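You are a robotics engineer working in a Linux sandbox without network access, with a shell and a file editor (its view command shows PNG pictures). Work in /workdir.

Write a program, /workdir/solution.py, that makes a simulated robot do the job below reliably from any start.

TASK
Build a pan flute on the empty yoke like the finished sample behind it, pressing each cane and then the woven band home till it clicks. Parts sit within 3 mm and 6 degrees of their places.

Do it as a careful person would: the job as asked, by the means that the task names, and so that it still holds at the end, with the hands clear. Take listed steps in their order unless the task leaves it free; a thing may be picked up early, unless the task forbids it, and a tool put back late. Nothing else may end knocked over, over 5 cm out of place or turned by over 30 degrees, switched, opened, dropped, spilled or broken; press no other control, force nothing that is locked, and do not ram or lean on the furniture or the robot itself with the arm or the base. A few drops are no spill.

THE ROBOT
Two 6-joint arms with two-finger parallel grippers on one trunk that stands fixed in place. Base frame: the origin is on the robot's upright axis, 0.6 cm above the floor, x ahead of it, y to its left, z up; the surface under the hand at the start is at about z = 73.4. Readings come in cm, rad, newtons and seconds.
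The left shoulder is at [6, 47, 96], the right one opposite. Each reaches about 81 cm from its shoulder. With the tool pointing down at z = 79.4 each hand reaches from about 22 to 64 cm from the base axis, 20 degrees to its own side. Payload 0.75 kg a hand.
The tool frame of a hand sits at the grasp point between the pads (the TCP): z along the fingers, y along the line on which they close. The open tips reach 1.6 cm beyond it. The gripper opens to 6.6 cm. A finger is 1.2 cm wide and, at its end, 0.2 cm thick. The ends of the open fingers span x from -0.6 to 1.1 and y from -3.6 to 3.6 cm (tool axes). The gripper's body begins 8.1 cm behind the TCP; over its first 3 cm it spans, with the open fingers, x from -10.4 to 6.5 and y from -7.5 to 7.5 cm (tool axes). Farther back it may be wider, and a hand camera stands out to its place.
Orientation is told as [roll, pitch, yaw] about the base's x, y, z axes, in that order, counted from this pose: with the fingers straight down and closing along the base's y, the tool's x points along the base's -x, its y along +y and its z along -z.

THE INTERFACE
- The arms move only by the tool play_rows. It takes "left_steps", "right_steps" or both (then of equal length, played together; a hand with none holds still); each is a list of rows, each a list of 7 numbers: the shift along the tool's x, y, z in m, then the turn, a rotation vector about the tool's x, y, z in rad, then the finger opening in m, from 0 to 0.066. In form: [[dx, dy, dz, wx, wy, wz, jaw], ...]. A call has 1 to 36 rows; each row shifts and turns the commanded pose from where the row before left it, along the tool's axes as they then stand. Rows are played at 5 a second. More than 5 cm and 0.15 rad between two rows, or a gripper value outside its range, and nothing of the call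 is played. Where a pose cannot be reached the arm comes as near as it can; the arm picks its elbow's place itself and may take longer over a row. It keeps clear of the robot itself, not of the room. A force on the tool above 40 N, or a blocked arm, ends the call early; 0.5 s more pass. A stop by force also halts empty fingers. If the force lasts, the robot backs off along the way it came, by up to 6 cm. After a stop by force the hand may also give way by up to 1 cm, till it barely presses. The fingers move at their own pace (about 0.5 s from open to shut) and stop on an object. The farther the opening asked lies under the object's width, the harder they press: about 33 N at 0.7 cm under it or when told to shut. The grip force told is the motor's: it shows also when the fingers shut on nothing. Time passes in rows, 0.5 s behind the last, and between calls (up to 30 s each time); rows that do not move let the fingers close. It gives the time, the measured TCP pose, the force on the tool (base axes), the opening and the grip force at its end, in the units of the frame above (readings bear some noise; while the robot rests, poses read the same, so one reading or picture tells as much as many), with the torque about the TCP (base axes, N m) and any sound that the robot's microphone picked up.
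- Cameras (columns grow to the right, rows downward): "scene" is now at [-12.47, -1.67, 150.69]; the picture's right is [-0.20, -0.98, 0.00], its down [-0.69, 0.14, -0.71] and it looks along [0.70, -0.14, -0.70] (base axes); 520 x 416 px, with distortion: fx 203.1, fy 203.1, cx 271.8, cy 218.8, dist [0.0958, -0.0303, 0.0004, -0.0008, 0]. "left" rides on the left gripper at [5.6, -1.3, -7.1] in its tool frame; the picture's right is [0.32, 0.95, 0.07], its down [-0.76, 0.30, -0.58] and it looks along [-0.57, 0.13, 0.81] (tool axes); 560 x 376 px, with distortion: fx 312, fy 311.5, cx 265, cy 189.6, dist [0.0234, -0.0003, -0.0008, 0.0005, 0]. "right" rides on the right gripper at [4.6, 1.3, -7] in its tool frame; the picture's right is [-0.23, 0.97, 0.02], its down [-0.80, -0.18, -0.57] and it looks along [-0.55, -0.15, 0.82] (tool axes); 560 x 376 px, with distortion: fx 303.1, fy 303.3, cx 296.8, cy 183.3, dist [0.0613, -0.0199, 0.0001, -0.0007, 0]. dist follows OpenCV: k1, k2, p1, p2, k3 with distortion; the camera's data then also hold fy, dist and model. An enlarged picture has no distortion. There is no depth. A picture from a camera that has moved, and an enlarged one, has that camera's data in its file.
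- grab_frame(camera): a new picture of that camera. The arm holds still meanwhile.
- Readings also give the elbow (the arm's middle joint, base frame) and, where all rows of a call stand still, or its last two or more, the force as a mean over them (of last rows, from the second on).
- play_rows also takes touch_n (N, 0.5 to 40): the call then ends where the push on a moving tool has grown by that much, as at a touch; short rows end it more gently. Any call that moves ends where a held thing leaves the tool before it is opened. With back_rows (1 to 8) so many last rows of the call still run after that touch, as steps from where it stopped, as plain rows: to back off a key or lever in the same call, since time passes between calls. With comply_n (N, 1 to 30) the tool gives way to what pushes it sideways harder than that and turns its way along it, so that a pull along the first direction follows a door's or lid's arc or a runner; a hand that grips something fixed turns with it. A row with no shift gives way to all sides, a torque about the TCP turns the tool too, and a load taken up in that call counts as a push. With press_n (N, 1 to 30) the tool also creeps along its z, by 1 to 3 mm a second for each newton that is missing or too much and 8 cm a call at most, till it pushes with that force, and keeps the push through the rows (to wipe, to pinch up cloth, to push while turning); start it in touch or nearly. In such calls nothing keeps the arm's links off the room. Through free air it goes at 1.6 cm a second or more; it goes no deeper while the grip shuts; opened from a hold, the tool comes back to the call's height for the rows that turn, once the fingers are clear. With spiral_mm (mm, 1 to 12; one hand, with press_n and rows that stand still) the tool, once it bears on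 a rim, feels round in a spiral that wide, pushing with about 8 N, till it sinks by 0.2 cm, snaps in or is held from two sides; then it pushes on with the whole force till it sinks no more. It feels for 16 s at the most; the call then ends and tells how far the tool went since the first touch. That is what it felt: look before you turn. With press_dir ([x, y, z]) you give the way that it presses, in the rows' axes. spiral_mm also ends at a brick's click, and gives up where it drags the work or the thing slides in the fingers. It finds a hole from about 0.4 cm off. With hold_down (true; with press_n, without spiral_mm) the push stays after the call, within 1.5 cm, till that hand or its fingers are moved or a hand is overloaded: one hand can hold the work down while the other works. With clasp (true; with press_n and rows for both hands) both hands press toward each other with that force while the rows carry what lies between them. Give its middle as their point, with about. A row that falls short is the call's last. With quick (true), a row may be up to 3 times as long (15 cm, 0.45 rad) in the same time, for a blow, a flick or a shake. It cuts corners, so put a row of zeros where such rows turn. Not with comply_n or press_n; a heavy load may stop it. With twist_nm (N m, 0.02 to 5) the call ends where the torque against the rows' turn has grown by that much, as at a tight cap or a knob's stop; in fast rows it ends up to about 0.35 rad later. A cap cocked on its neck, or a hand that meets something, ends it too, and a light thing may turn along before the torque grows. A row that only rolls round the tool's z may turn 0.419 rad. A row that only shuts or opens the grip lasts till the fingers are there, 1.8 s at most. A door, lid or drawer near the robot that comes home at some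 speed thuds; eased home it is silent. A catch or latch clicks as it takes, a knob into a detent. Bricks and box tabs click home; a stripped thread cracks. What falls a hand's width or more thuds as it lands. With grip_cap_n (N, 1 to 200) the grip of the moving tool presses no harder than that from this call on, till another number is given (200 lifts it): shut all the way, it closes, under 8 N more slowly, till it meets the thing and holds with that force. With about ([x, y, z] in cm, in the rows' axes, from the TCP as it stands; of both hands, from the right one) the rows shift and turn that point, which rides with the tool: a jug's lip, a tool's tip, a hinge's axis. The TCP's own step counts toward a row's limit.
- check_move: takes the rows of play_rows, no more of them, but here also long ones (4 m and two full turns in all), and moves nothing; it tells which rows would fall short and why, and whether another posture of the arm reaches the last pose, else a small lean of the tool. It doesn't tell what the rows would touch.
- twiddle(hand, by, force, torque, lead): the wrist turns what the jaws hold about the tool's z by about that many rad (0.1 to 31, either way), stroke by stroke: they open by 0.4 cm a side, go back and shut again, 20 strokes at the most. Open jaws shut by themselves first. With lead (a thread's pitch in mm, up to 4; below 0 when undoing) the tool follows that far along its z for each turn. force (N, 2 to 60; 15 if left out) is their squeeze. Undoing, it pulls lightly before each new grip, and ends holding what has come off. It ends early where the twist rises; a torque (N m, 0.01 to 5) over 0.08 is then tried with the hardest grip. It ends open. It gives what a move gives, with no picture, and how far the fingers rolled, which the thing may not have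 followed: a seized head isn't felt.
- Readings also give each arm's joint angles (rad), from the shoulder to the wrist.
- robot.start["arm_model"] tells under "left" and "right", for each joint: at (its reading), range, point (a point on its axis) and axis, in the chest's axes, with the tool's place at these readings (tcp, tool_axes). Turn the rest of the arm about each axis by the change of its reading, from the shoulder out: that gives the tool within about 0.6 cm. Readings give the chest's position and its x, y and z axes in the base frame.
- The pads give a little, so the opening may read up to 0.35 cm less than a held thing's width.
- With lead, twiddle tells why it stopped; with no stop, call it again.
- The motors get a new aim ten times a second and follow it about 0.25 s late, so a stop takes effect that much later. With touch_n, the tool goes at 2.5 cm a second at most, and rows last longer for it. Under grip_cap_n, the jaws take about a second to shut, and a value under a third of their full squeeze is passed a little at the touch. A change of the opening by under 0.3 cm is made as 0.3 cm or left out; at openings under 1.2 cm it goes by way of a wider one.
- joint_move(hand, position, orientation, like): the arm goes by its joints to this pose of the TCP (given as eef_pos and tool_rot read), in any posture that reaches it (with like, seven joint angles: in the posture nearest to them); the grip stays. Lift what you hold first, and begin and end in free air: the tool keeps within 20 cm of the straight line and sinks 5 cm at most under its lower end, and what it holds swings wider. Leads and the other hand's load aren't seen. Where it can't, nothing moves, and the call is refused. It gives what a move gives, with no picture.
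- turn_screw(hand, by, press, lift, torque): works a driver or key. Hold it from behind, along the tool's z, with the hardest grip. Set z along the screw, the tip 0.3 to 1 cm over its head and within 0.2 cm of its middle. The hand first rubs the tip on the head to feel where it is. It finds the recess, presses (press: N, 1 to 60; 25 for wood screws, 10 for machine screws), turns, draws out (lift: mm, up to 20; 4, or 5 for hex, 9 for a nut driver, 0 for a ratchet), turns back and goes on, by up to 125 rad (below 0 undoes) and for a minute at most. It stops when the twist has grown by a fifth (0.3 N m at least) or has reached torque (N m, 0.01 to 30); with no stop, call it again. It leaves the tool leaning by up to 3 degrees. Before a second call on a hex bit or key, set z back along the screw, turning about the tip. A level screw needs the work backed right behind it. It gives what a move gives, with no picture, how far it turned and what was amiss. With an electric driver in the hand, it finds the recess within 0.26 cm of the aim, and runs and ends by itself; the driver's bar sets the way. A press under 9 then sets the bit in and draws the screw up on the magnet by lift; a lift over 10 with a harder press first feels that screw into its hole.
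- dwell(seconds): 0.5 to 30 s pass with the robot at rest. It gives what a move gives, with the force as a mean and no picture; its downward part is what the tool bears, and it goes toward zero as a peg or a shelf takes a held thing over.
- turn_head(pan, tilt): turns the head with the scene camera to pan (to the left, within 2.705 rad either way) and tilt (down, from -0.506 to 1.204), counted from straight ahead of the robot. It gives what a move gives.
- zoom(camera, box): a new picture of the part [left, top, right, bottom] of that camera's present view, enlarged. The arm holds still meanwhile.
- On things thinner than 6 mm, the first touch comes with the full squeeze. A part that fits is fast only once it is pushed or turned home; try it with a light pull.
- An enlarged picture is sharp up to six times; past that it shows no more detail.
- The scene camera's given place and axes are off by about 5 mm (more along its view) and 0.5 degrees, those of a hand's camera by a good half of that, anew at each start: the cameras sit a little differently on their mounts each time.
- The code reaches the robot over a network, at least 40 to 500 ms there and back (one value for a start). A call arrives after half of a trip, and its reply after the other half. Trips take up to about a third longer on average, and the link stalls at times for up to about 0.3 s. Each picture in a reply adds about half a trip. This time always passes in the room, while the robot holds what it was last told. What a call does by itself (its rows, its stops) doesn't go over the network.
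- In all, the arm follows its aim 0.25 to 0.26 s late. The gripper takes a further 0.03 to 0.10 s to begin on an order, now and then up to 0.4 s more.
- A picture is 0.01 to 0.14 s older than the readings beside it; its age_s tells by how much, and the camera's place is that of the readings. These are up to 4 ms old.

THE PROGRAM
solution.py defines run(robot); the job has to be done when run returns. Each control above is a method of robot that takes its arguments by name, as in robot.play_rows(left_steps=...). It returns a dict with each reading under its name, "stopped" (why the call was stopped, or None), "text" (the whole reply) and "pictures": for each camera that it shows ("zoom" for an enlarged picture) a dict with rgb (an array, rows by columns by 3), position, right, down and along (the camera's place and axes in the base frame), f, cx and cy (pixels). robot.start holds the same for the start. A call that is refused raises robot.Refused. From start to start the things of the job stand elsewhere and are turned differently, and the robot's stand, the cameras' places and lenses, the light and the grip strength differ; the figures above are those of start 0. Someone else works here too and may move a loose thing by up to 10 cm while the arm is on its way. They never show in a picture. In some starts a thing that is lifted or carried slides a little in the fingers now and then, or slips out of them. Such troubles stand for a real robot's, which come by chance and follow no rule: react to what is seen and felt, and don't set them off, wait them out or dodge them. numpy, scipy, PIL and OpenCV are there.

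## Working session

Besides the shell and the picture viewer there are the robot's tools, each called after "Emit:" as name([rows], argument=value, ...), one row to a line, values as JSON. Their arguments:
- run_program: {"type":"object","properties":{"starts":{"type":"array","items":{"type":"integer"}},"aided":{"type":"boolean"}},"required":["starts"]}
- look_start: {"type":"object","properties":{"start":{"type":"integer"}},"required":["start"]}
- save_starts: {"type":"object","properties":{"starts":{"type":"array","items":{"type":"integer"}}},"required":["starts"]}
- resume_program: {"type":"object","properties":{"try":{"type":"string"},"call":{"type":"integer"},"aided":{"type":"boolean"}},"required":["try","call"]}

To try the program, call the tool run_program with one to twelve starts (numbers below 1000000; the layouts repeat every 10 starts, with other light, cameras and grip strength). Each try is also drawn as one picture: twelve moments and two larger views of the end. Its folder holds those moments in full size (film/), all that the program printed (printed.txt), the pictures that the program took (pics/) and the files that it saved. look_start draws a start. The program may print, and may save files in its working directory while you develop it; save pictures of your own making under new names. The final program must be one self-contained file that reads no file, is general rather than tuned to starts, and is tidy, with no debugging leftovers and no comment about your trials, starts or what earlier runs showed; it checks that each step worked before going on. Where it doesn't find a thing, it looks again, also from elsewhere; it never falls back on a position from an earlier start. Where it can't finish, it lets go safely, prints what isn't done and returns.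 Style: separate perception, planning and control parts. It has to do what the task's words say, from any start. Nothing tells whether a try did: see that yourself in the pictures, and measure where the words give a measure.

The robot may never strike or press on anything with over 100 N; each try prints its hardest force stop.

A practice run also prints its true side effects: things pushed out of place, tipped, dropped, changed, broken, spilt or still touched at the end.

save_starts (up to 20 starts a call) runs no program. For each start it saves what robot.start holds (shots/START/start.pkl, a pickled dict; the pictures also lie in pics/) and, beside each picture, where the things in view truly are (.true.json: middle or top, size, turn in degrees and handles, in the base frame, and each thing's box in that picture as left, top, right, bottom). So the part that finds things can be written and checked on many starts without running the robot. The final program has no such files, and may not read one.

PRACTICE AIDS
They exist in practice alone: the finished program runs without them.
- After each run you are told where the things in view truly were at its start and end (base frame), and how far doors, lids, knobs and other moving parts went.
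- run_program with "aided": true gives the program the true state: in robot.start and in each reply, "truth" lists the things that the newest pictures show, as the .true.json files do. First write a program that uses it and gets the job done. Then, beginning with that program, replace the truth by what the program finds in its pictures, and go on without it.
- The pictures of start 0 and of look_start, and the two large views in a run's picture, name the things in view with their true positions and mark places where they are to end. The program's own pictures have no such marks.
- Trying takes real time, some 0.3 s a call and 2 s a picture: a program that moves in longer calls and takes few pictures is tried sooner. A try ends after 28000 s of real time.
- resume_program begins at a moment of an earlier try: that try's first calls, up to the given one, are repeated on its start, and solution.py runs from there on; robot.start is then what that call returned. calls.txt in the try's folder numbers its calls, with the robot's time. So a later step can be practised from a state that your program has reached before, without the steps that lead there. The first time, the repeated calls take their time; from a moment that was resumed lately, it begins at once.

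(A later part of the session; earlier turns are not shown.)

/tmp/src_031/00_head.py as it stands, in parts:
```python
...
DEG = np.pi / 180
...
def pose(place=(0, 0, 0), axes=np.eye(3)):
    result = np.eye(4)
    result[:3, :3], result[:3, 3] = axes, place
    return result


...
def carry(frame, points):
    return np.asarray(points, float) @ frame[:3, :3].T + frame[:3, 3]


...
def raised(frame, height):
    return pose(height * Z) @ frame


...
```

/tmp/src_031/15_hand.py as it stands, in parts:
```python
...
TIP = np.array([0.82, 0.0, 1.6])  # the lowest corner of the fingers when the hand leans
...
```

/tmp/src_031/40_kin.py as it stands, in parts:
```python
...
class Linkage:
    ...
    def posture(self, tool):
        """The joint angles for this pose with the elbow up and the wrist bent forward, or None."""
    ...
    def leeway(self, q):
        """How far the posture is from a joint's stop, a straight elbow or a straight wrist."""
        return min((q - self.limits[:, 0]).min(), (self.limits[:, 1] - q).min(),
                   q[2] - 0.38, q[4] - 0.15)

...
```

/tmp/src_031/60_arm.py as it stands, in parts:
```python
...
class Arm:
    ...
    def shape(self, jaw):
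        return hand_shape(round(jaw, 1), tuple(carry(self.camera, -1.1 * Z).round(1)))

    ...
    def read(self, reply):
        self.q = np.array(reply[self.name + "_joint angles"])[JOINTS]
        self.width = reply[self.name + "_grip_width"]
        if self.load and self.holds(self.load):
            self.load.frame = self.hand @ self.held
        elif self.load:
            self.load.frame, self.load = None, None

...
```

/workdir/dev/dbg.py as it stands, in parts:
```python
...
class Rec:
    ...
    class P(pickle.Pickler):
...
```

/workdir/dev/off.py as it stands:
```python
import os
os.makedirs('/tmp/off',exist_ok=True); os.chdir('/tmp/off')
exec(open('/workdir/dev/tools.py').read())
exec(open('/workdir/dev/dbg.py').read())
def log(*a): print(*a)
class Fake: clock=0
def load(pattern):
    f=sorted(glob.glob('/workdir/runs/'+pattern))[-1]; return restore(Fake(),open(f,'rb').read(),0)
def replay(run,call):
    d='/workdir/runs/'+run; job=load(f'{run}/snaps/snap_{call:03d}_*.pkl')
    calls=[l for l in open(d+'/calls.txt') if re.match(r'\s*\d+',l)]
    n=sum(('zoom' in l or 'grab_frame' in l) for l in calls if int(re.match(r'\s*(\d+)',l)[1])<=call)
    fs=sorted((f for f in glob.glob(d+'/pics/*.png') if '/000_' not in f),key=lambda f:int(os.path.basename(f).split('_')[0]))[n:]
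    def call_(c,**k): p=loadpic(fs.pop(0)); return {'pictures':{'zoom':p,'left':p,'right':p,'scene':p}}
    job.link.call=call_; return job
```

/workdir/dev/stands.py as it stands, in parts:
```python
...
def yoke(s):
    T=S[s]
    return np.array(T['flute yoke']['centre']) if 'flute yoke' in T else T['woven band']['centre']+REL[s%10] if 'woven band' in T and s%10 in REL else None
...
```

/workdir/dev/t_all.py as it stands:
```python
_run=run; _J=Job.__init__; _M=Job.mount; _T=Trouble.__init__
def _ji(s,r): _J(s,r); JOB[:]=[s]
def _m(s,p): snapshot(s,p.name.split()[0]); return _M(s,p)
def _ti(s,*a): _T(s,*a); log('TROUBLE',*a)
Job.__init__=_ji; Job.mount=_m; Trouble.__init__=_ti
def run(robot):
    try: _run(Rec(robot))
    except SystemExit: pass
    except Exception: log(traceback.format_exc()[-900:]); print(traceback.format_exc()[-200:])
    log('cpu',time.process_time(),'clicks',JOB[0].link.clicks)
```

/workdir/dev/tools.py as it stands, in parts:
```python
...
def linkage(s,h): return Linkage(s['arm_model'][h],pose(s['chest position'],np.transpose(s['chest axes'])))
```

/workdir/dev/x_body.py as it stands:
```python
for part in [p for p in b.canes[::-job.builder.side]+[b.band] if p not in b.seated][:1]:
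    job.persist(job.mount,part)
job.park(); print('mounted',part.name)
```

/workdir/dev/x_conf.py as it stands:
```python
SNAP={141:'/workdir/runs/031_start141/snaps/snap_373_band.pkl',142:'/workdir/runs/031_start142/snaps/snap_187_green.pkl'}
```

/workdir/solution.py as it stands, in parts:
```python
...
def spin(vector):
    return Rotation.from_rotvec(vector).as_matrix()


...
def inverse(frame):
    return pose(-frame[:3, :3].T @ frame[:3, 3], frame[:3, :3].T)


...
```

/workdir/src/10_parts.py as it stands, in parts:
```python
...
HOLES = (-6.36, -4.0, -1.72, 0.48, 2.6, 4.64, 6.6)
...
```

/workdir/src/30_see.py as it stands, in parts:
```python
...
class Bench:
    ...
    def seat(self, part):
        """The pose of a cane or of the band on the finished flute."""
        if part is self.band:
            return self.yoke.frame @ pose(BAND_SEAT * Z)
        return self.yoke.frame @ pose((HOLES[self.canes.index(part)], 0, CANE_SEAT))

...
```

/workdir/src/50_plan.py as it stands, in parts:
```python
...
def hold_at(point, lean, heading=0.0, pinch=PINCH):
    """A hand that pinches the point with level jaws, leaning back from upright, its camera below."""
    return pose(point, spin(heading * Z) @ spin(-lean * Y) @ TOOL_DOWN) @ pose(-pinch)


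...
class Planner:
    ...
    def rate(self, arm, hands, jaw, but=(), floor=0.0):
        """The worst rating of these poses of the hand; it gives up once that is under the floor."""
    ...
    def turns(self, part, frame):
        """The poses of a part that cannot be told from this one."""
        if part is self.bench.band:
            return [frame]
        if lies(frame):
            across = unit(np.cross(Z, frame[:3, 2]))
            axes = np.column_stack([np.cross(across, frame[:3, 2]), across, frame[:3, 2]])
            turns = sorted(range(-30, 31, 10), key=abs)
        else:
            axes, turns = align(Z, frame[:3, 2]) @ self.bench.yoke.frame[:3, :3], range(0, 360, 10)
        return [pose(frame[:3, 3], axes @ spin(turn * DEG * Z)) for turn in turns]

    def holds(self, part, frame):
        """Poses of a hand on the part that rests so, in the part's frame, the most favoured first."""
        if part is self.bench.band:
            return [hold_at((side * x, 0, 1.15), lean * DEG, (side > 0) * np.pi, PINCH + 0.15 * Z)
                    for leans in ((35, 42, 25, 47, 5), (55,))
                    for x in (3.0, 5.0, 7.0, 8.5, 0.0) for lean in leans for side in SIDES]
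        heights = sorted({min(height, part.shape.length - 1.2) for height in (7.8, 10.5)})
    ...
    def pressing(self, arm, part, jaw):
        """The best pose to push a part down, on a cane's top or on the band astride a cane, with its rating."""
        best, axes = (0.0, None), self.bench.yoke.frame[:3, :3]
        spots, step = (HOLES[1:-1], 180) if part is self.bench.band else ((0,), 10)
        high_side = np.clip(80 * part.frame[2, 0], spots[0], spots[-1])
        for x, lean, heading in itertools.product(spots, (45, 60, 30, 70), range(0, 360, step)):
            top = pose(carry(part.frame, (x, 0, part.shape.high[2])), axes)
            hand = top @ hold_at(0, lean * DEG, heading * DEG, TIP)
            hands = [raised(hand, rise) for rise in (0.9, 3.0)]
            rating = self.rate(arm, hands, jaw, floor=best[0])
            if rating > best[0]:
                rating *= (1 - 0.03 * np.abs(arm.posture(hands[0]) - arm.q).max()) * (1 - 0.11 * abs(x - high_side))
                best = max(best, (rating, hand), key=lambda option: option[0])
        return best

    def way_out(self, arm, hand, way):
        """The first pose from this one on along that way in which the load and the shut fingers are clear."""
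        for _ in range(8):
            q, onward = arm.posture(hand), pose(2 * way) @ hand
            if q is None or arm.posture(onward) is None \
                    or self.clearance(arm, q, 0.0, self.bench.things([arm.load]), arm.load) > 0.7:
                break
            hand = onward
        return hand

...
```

```bash
cd /workdir && grep -v "^\[[0-9]*\]     fit" runs/040_start141/dbg.txt | cut -c1-200 | head -190
```

```text
[373] > mount band t=0
[373] > fetch band t=0
[373]    transfer right band 0.00 at [ 5.06 -0.    1.29] lean 25 az 110 q [ 0.27  0.91  1.22  0.5   1.12 -1.89]
[373] > pick right band  t=0
[373] > travel right   t=0
[376]    slide right miss mm [1.07 0.1  1.82] deg [-0.2  -0.07 -0.1 ] F [-7. -3.  2.] w 4.97
[377]    slide right miss mm [ 0.43 -0.05 -0.51] deg [-0.14 -0.23  0.15] F [ 1. -0.  2.] w 4.97
[378]    grip right 0.0 -> 2.89 32.8
[379]    slide right miss mm [-1.07 -0.75 -1.18] deg [-0.2   0.2  -0.12] F [ 9.  3. -4.] w 2.89
[380]    slide right miss mm [0.83 1.03 0.89] deg [0.26 0.05 0.24] F [ 0.  0. -4.] w 2.89
[381]    slide right miss mm [-1.38 -0.24 -1.36] deg [ 0.05  0.02 -0.12] F [ 8.  4. -4.] w 2.89
[381] > put right  t=606
[381] > bring right   t=606
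[381] > travel right  t=606
[383]    WATCH mm [ -57.88 -189.09  -26.44] tilt [0.33 0.22] yaw 29.7 pinch [5.  0.  1.3] f 5
[384]    slide right miss mm [-0.15 -0.21 -0.71] deg [ 0.07 -0.11  0.06] F [-7. -6.  3.] w 2.89
[385]    slide right miss mm [0.78 0.37 0.57] deg [ 0.11 -0.2   0.01] F [-8. -7.  2.] w 2.89
[386]    slide right miss mm [1.49 0.54 0.98] deg [ 0.11 -0.35 -0.15] F [-2. -2.  2.] w 2.89
[387]    slide right miss mm [1.11 0.95 2.58] deg [ 0.34 -0.39  0.22] F [0. 0. 3.] w 2.89
[387] > release right t=615
[388]    grip right 3.74 -> 3.77 0.1
[389]    slide right miss mm [-1.51 -2.94 -2.13] deg [-0.43  0.29 -0.05] F [ 4.  4. -3.] w 3.77
[389]    transfer right band 0.00 at [ 8.62 -0.    1.24] lean 55 az 121 q [ 0.41  1.16  0.95  0.98  1.39 -2.11]
[389] > pick right band  t=618
[389] > travel right   t=618
[391] > recover t=630
[391] > park t=630
[392] > release left t=631
[393]    grip left 7.45 -> 6.6 0.1
[394] > release right t=633
[395]    grip right 5.84 -> 5.88 0.0
[395] > travel left  t=634
[397] > travel right  t=640
[401] > mount band t=646
[403] > fetch band t=646
[403]    transfer right band 0.00 at [ 8.62 -0.    1.24] lean 55 az 119 q [ 0.28  1.11  1.06  0.95  1.42 -2.18]
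[403] > pick right band  t=646
[403] > travel right   t=646
[406]    slide right miss mm [-0.92 -0.18  0.69] deg [ 0.04 -0.03  0.07] F [0. 0. 1.] w 4.99
[407]    grip right 0.0 -> 2.89 33.3
[408]    slide right miss mm [-0.09 -0.42 -0.94] deg [ 0.01 -0.19  0.4 ] F [10.  4. -6.] w 2.89
[409]    slide right miss mm [-0.37 -0.28 -0.54] deg [-0.21  0.31 -0.15] F [11.  2. -6.] w 2.89
[410]    slide right miss mm [-0.88 -0.09  0.5 ] deg [0.12 0.01 0.07] F [10.  2. -6.] w 2.89
[410] > thread band  t=671
[410] > bring right   left t=671
[410] > travel right  t=671
[411] > post_helper t=674
[411] > travel left  t=674
[415]    WATCH mm [  1.61  -2.35 148.52] tilt [ 0.44 -0.02] yaw 0.0 pinch [8.5 0.2 1.4] f 17
[415] > pass_over band  t=679
[415] > guide   t=679
[416]    slide right miss mm [-0.53  1.7  -1.95] deg [-0.12 -0.25  0.22] F [-12.  -3.  -0.] w 2.89
[419]    WATCH mm [ -1.18   0.22 132.24] tilt [-0.11 -0.55] yaw -0.0 pinch [8.4 0.2 1.2] f 20
[419] > dip band   t=686
[419] > guide   t=686
[420]    slide right miss mm [-1.07 -1.1   0.19] deg [-0.05  0.   -0.11] F [2. 1. 2.] w 2.89
[424]    WATCH mm [  0.51  -0.63 105.2 ] tilt [-0.16  1.43] yaw 0.1 pinch [ 8.5 -0.   1.3] f 23
[424] > dip band   t=691
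[424] > guide   t=691
[425]    slide right miss mm [ 1.37 -0.32  5.13] deg [ 0.09 -0.2   0.03] F [16.  3. -1.] w 2.89
[428]    WATCH mm [ 0.5   0.08 97.35] tilt [ 0.21 -0.95] yaw 0.1 pinch [8.5 0.1 1.3] f 26
[429]    slide right miss mm [ 0.06  0.58 -0.09] deg [ 0.04 -0.57  0.27] F [-12.  -3.   1.] w 2.89
[430]    slide right miss mm [-0.48  0.21 -6.8 ] deg [-0.22  0.89 -0.45] F [5. 1. 1.] w 2.89
[431]    slide right miss mm [-0.14 -0.16  4.9 ] deg [ 0.25 -0.1   0.04] F [-1.  0.  2.] w 2.89
[432]    slide right miss mm [ 1.84 -0.03  3.36] deg [ 0.21 -0.59 -0.02] F [-12.  -2.   3.] w 2.89
[433]    slide right miss mm [0.35 0.37 0.14] deg [-0.12 -0.41  0.13] F [-9. -4.  5.] w 2.89
[434]    urge -9 right miss mm [-0.17 -0.24 -0.7 ] deg [-0.13 -0.03  0.14] F [0. 1. 6.] w 2.89
[435]    urge -13 right miss mm [-0.26 -0.65 -0.45] deg [-0.15 -0.27 -0.28] F [-3. -1. 10.] w 2.89
[436]    urge -17 right miss mm [-0.64 -0.66 -1.06] deg [-0.2  -0.06 -0.15] F [11.  4. 14.] w 2.89
[437]    urge -21 right miss mm [-0.22 -0.55  0.68] deg [-0.08 -0.3  -0.34] F [10.  4. 17.] w 2.89
[437]    PRESS calls 4 moved [-0.22 -0.55 -1.53]
[438] > release right t=714
[439]    grip right 3.74 -> 3.77 0.0
[440]    slide right miss mm [ 1.05 -1.2   0.66] deg [-0.33  0.02 -0.22] F [14.  2. -4.] w 3.77
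[440] > secure band  t=717
[440] > post_helper t=717
[442]    INSPECT band True [0.53 0.83 0.29] tilt [-0.06 -1.08] f 31 clicks 7 []
[442] > push_home band  t=717
[442] > post_helper t=717
[444]    INSPECT band True [0.51 1.06 0.32] tilt [-0.1  -1.28] f 36 clicks 7 []
[444] > push_home band  t=717
[444] > post_helper t=717
[446]    INSPECT band True [0.46 0.88 0.4 ] tilt [-0.12 -1.17] f 41 clicks 7 []
[446] > recover t=717
[446] > park t=717
[447] > release left t=725
[448]    grip left 7.45 -> 6.6 0.0
[449] > release right t=727
[450]    grip right 4.62 -> 4.58 0.0
[450] > travel left  t=729
[452] > travel right  t=734
[456] > mount band t=740
[456] > secure band  t=740
[456] > post_helper t=740
[456] > travel left  t=740
[460]    INSPECT band True [0.52 1.08 0.12] tilt [-0.05 -1.14] f 49 clicks 7 []
[460] > push_home band  t=745
[460] > post_helper t=745
[462]    INSPECT band True [0.49 1.01 0.3 ] tilt [-0.1  -1.18] f 54 clicks 7 []
[462] > push_home band  t=745
[462] > post_helper t=745
[464]    INSPECT band True [0.45 1.26 0.33] tilt [-0.07 -1.52] f 59 clicks 7 []
[464] > recover t=745
[464] > park t=745
[465] > release left t=753
[466]    grip left 7.45 -> 6.6 0.3
[467] > release right t=755
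[468]    grip right 5.43 -> 5.38 0.0
[468] > travel left  t=756
[470] > travel right  t=761
[474] > mount band t=763
[474] > secure band  t=763
[474] > post_helper t=763
[474] > travel left  t=763
[478]    INSPECT band True [0.48 0.8  0.33] tilt [-0.08 -1.07] f 67 clicks 7 []
[478] > push_home band  t=768
[478] > post_helper t=768
[480]    INSPECT band True [0.43 0.85 0.46] tilt [-0.12 -1.18] f 72 clicks 7 []
[480] > push_home band  t=768
[480] > post_helper t=768
[482]    INSPECT band True [0.44 1.15 0.42] tilt [-0.11 -1.43] f 77 clicks 7 []
[482] > recover t=768
[482] > park t=768
[483] > release left t=776
[484]    grip left 7.45 -> 6.6 0.0
[485] > release right t=778
[486]    grip right 6.23 -> 6.19 0.0
[486] > travel left  t=779
[488] > travel right  t=784
[492] > mount band t=786
[492] > secure band  t=786
[492] > post_helper t=786
[492] > travel left  t=786
[496]    INSPECT band True [0.5  0.97 0.28] tilt [-0.08 -1.16] f 85 clicks 7 []
[496] > push_home band  t=791
[496] > post_helper t=791
[498]    INSPECT band True [0.56 1.31 0.04] tilt [-0.02 -1.29] f 90 clicks 7 []
[498] > push_home band  t=791
[498] > post_helper t=791
[500]    INSPECT band True [0.46 0.98 0.37] tilt [-0.1  -1.24] f 95 clicks 7 []
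[500] > recover t=791
[500] > park t=791
[501] > release left t=800
[502]    grip left 7.45 -> 6.6 0.1
[503] > release right t=802
[504]    grip right 7.04 -> 6.58 0.1
[504] > travel left  t=803
[506] > travel right  t=808
[510] > mount band t=810
[510] > secure band  t=810
[510] > post_helper t=810
[510] > travel left  t=810
[514]    INSPECT band True [0.54 1.26 0.01] tilt [-0.01 -1.21] f 103 clicks 7 []
[514] > push_home band  t=815
[514] > post_helper t=815
[516]    INSPECT band True [0.47 1.08 0.32] tilt [-0.1  -1.28] f 108 clicks 7 []
[516] > push_home band  t=815
[516] > post_helper t=815
[518]    INSPECT band True [0.48 0.84 0.37] tilt [-0.09 -1.12] f 113 clicks 7 []
[518] > recover t=815
[518] > park t=815
[519] > release left t=823
[520]    grip left 7.45 -> 6.6 0.0
[521] > release right t=825
[522]    grip right 7.43 -> 6.58 0.0
[522] > travel left  t=826
[524] > travel right  t=831
[528] > mount band t=833
[528] > secure band  t=833
[528] > post_helper t=833
[528] > travel left  t=833
[532]    INSPECT band True [0.4  0.89 0.45] tilt [-0.11 -1.18] f 121 clicks 7 []
[532] > push_home band  t=838
[532] > post_helper t=838
[534]    INSPECT band True [0.37 1.14 0.48] tilt [-0.11 -1.48] f 126 clicks 7 []
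[534] > push_home band  t=838
[534] > post_helper t=838
[536]    INSPECT band True [0.39 1.28 0.39] tilt [-0.09 -1.56] f 131 clicks 7 []
[536] Traceback (most recent call last):
  File "solution.py", line 1885, in run
    try: exec(open('/workdir/dev/x_body.py').read(),{**globals(),**locals()})
         ~~~~^^^^^^^^^^^^^^^^^^^^^^^^^^^^^^^^^^^^^^^^^^^^^^^^^^^^^^^^^^^^^^^^
  File "<string>", line 2, in <module>
  File "solution.py", line 1478, in persist
    return step(*arguments)
  File "solution.py", line 1821, in g
    r=f(s,*a,**k)
  File "solution.py", line 1753, in mount
    self.secure(part, clicks)
    ~~~~~~~~~~~^^^^^^^^^^^^^^
```

```bash
cd /workdir && cat > /tmp/t11.py <<'E'
exec(open('/workdir/dev/off.py').read())
job=load('040_start141/snaps/snap_440_*.pkl'); b=job.bench; P=job.planner; arm=job.builder; part=b.band
part.frame=b.seat(part); axes=b.yoke.frame[:3,:3]
for x in HOLES[2:]:
  for heading in (180,165,195,150,210):
    row=[]
    for lean in (30,45,60,70,80):
        top = pose(carry(part.frame, (x, 0, part.shape.high[2])), axes)
        hand = top @ hold_at(0, lean * DEG, heading * DEG, TIP)
        hands = [raised(hand, rise) for rise in (0.9, 3.0)]
        q=arm.posture(hands[0])
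        row.append('%5.2f/%5.2f'%(P.rate(arm,hands,3.6,floor=-9), -1 if q is None else arm.linkage.leeway(q)))
    print(x,heading,*row)
E
python3 /tmp/t11.py
```

```text
Traceback (most recent call last):
  File "/tmp/t11.py", line 12, in <module>
    row.append('%5.2f/%5.2f'%(P.rate(arm,hands,3.6,floor=-9), -1 if q is None else arm.linkage.leeway(q)))
                              ~~~~~~^^^^^^^^^^^^^^^^^^^^^^^^
  File "/workdir/src/50_plan.py", line 58, in rate
    rating = min(rating, self.clearance(arm, q, jaw, self.bench.things(but)) / 0.8)
                         ~~~~~~~~~~~~~~^^^^^^^^^^^^^^^^^^^^^^^^^^^^^^^^^^^^^
  File "/workdir/src/50_plan.py", line 29, in clearance
    tool, joints, _ = arm.linkage.links(q)
                      ~~~~~~~~~~~~~~~~~^^^
  File "/workdir/src/40_kin.py", line 33, in links
    for point, axis, turn in zip(self.points, self.axes, spin(self.axes * (q + self.flaws[:6])[:, None])):
                                                                           ~~^~~~~~~~~~~~~~~~
TypeError: unsupported operand type(s) for +: 'NoneType' and 'float'
```

```bash
cd /workdir && sed -i 's/floor=-9/floor=-0.99/' /tmp/t11.py && python3 /tmp/t11.py
```

```text
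-1.72 180 -1.00/-1.00 -1.00/-1.00 -1.00/-1.00 -1.00/-1.00 -1.00/-1.00
-1.72 165 -1.00/-1.00 -0.03/ 0.09 -0.30/ 0.14 -0.71/ 0.11 -0.72/ 0.05
-1.72 195 -1.00/-1.00 -1.00/-1.00 -1.00/-1.00 -1.00/-1.00 -1.00/-1.00
-1.72 150 -1.00/-1.00 -1.04/ 0.23 -1.13/ 0.27 -1.56/ 0.24 -1.74/ 0.18
-1.72 210 -1.00/-1.00 -1.00/-1.00 -1.00/-1.00 -1.00/-1.00 -1.00/-1.00
0.48 180 -1.00/-1.00 -1.00/-1.00 -1.00/-1.00 -1.00/-1.00 -1.00/-1.00
0.48 165 -1.00/-1.00  0.22/ 0.14 -0.08/ 0.17 -0.33/ 0.14 -0.65/ 0.07
0.48 195 -1.00/-1.00 -1.00/-1.00 -1.00/-1.00 -1.00/-1.00 -1.00/-1.00
0.48 150 -0.10/ 0.10 -0.94/ 0.27 -0.94/ 0.30 -1.74/ 0.26 -1.73/ 0.20
0.48 210 -1.00/-1.00 -1.00/-1.00 -1.00/-1.00 -1.00/-1.00 -1.00/-1.00
2.6 180 -1.00/-1.00 -1.00/-1.00 -1.00/-1.00 -1.00/-1.00 -1.00/-1.00
2.6 165 -1.00/-1.00  0.36/ 0.19  0.20/ 0.20  0.20/ 0.16 -0.27/ 0.10
2.6 195 -1.00/-1.00 -1.00/-1.00 -1.00/-1.00 -1.00/-1.00 -1.00/-1.00
2.6 150  0.07/ 0.18 -0.18/ 0.31 -0.79/ 0.32 -0.79/ 0.29 -0.79/ 0.22
2.6 210 -1.00/-1.00 -1.00/-1.00 -1.00/-1.00 -1.00/-1.00 -1.00/-1.00
4.64 180 -1.00/-1.00 -1.00/-1.00 -1.00/-1.00 -1.00/-1.00 -1.00/-1.00
4.64 165  0.29/ 0.10  0.63/ 0.22  0.63/ 0.22  0.51/ 0.18  0.32/ 0.11
4.64 195 -1.00/-1.00 -1.00/-1.00 -1.00/-1.00 -1.00/-1.00 -1.00/-1.00
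4.64 150  0.17/ 0.23  0.25/ 0.34  0.20/ 0.34  0.15/ 0.30  0.12/ 0.24
4.64 210 -1.00/-1.00 -1.00/-1.00 -1.00/-1.00 -1.00/-1.00 -1.00/-1.00
6.6 180 -1.00/-1.00  0.11/ 0.04  0.08/ 0.03 -1.00/-1.00 -1.00/-1.00
6.6 165  0.45/ 0.16  0.71/ 0.25  0.68/ 0.24  0.56/ 0.19  0.36/ 0.13
6.6 195 -1.00/-1.00 -1.00/-1.00 -1.00/-1.00 -1.00/-1.00 -1.00/-1.00
6.6 150  0.40/ 0.27  0.59/ 0.36  0.77/ 0.36  0.89/ 0.32  0.55/ 0.25
6.6 210 -1.00/-1.00 -1.00/-1.00 -1.00/-1.00 -1.00/-1.00 -1.00/-1.00
```

```bash
cd /workdir && python3 - <<'E'
p='src/50_plan.py'; s=open(p).read()
old=s[s.index("        spots, step = (HOLES[1:-1], 180)"):s.index("    def way_out")]
new='''        if part is self.bench.band:
            spots, favours = HOLES[1:-1], {0: 1.0, 180: 1.0, 12: 0.4, 168: 0.4, 192: 0.4, 348: 0.4}
        else:
            spots, favours = (0,), dict.fromkeys(range(0, 360, 10), 1.0)
        high_side = np.clip(80 * part.frame[2, 0], spots[0], spots[-1])
        for x, lean, heading in itertools.product(spots, (45, 60, 30, 70), favours):
            top = pose(carry(part.frame, (x, 0, part.shape.high[2])), axes)
            hand = top @ hold_at(0, lean * DEG, heading * DEG, TIP)
            hands = [raised(hand, rise) for rise in (0.9, 3.0)]
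            rating = self.rate(arm, hands, jaw, floor=best[0]) * favours[heading]
            if rating > best[0]:
                rating *= (1 - 0.03 * np.abs(arm.posture(hands[0]) - arm.q).max()) * (1 - 0.11 * abs(x - high_side))
                best = max(best, (rating, hand), key=lambda option: option[0])
        return best

'''
s=s.replace(old,new); open(p,'w').write(s)
E
cat > /tmp/t12.py <<'E'
exec(open('/workdir/dev/off.py').read())
job=load('040_start141/snaps/snap_440_*.pkl'); b=job.bench; P=job.planner; arm=job.builder; part=b.band
part.frame=b.seat(part)@pose(axes=spin(-1.1*DEG*Y))
r,h=P.pressing(arm,part,3.6); print(r,carry(inverse(part.frame)@h,TIP),np.arccos(-h[2,2])/DEG)
E
python3 /tmp/t12.py; ls runs/040_start141/snaps | sed -n 1,70p | tr '\n' ' '; head -5 runs/040_start141/calls.txt | cut -c1-150;  tail -2 runs/040_start141/calls.txt | cut -c1-150; cat src/*.py dev/dbg.py dev/t_x.py > solution.py
```

```text
0.15938022084816167 [2.6 0.  1.6] 59.999999999999915
snap_374_a.pkl snap_376_a.pkl snap_377_a.pkl snap_378_a.pkl snap_379_a.pkl snap_380_a.pkl snap_381_a.pkl snap_382_a.pkl snap_384_a.pkl snap_385_a.pkl snap_386_a.pkl snap_387_a.pkl snap_388_a.pkl snap_389_a.pkl snap_390_a.pkl snap_392_a.pkl snap_393_a.pkl snap_394_a.pkl snap_395_a.pkl snap_396_a.pkl snap_398_a.pkl snap_404_a.pkl snap_406_a.pkl snap_407_a.pkl snap_408_a.pkl snap_409_a.pkl snap_410_a.pkl snap_411_a.pkl snap_412_a.pkl snap_416_a.pkl snap_417_a.pkl snap_420_a.pkl snap_421_a.pkl snap_422_a.pkl snap_425_a.pkl snap_426_a.pkl snap_429_a.pkl snap_430_a.pkl snap_431_a.pkl snap_432_a.pkl snap_433_a.pkl snap_434_a.pkl snap_435_a.pkl snap_436_a.pkl snap_437_a.pkl snap_438_a.pkl snap_439_a.pkl snap_440_a.pkl snap_447_a.pkl snap_448_a.pkl snap_449_a.pkl snap_450_a.pkl snap_451_a.pkl snap_453_a.pkl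 snap_457_a.pkl snap_465_a.pkl snap_466_a.pkl snap_467_a.pkl snap_468_a.pkl snap_469_a.pkl snap_471_a.pkl snap_475_a.pkl snap_483_a.pkl snap_484_a.pkl snap_485_a.pkl snap_486_a.pkl snap_487_a.pkl snap_489_a.pkl snap_493_a.pkl snap_501_a.pkl 1 2.7 s play_rows
2 3.5 s joint_move
3 3.5 s grab_frame
4 6.5 s play_rows
5 7.2 s joint_move
535 843.0 s zoom
536 843.1 s zoom
```

Emit:
resume_program(try="031_start141", call=373)

```text
start 141: the program ran to its end; ended at 725 s after 85 calls; force stops 0; side effects: none; picture: runs/041_start141/film.png
truly, at the start (base frame, cm): red-banded cane middle [64.1, -35.3, 82.5], turned -89.0 degrees; orange-banded cane middle [62.9, 16.0, 81.6], turned -89.0 degrees; yellow-banded cane middle [62.6, 26.4, 80.8], turned -89.0 degrees; green-banded cane middle [64.0, -30.1, 80.4], turned -89.0 degrees; teal-banded cane middle [63.0, 10.9, 79.8], turned -89.0 degrees; blue-banded cane middle [62.7, 21.2, 79.2], turned -89.0 degrees; purple-banded cane middle [64.2, -40.5, 78.6], turned -89.0 degrees; woven band middle [51.8, -19.9, 74.6], turned -70.0 degrees; flute yoke middle [62.5, -8.4, 78.5], turned -89.0 degrees
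truly, at the end (base frame, cm): red-banded cane middle [62.3, -2.0, 82.9], turned -89.0 degrees; orange-banded cane middle [62.4, -4.3, 82.0], turned -180.0 degrees; yellow-banded cane middle [62.4, -6.6, 81.2], turned -120.0 degrees; green-banded cane middle [62.5, -8.8, 80.8], turned -84.0 degrees; teal-banded cane middle [62.5, -10.9, 80.2], turned -171.0 degrees; blue-banded cane middle [62.6, -13.0, 79.6], turned -113.0 degrees; purple-banded cane middle [62.6, -14.9, 79.0], turned -68.0 degrees; woven band middle [62.5, -8.3, 79.9], turned -89.0 degrees
mounted band
```

```bash
cd /workdir && grep -v "^\[[0-9]*\]     fit" runs/041_start141/dbg.txt | cut -c1-160 | tail -28; cat src/*.py dev/dbg.py dev/t_all.py > solution.py; rm -rf /tmp/src_042; cp -r src /tmp/src_042; df -h /workdir | tail -1
```

```text
[432]    slide right miss mm [ 0.27 -1.6   1.59] deg [-0.27 -0.21 -0.4 ] F [16.  4. -4.] w 3.8
[432] > secure band  t=685
[432] > post_helper t=685
[434]    INSPECT band True [0.44 1.08 0.25] tilt [-0.11 -1.08] f 32 clicks 7 []
[434] > push_home band  t=685
[435]    grip right 3.6 -> 3.48 0.0
[435] > travel right   t=688
[438]    slide right miss mm [1.92 0.68 2.56] deg [ 0.19  0.45 -0.48] F [-11.  -5.   2.] w 3.48
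[439]    slide right miss mm [-0.99 -1.11 -3.43] deg [-0.42 -0.18 -0.06] F [13.  5. -5.] w 3.48
[440]    slide right miss mm [0.77 1.46 5.68] deg [ 0.35 -0.14  0.28] F [-12.  -4.   2.] w 3.48
[441]    slide right miss mm [-2.57 -0.17 -3.54] deg [0.1  0.22 0.17] F [2. 0. 2.] w 3.48
[442]    slide right miss mm [ 2.43 -0.79  3.42] deg [ 0.06 -0.03 -0.09] F [-3. -3.  5.] w 2.21
[443]    urge -9 right miss mm [-1.14  0.36  0.46] deg [-0.2  -0.16  0.01] F [10.  4.  6.] w 2.18
[444]    urge -13 right miss mm [-1.73  0.38 -0.31] deg [-0.22 -0.15  0.16] F [-1. -0. 11.] w 2.16
[445]    urge -17 right miss mm [-0.59  0.45  0.52] deg [-0.36  0.02  0.03] F [-4. -2. 16.] w 2.18
[446]    TEXT heard: snap
[446]    urge -21 right miss mm [-1.24  0.36 -1.2 ] deg [-0.3   0.01  0.06] F [10.  4. 17.] w 2.18
[446]    PRESS calls 4 moved [-1.24  0.36 -0.53]
[448]    slide right miss mm [-2.26 -0.59  0.92] deg [-0.37 -0.11  0.26] F [11.  4. -4.] w 3.59
[448] > post_helper t=707
[450]    INSPECT band True [-0.09  1.13 -0.56] tilt [-0.08 -1.99] f 39 clicks 8 []
[450] > park t=707
[451] > release left t=710
[452]    grip left 7.45 -> 6.6 0.0
[453] > release right t=712
[454]    grip right 4.44 -> 4.47 0.1
[454] > travel left  t=714
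[456] > travel right  t=719
/dev/vda        252G  8.9G   73G  11% /
```

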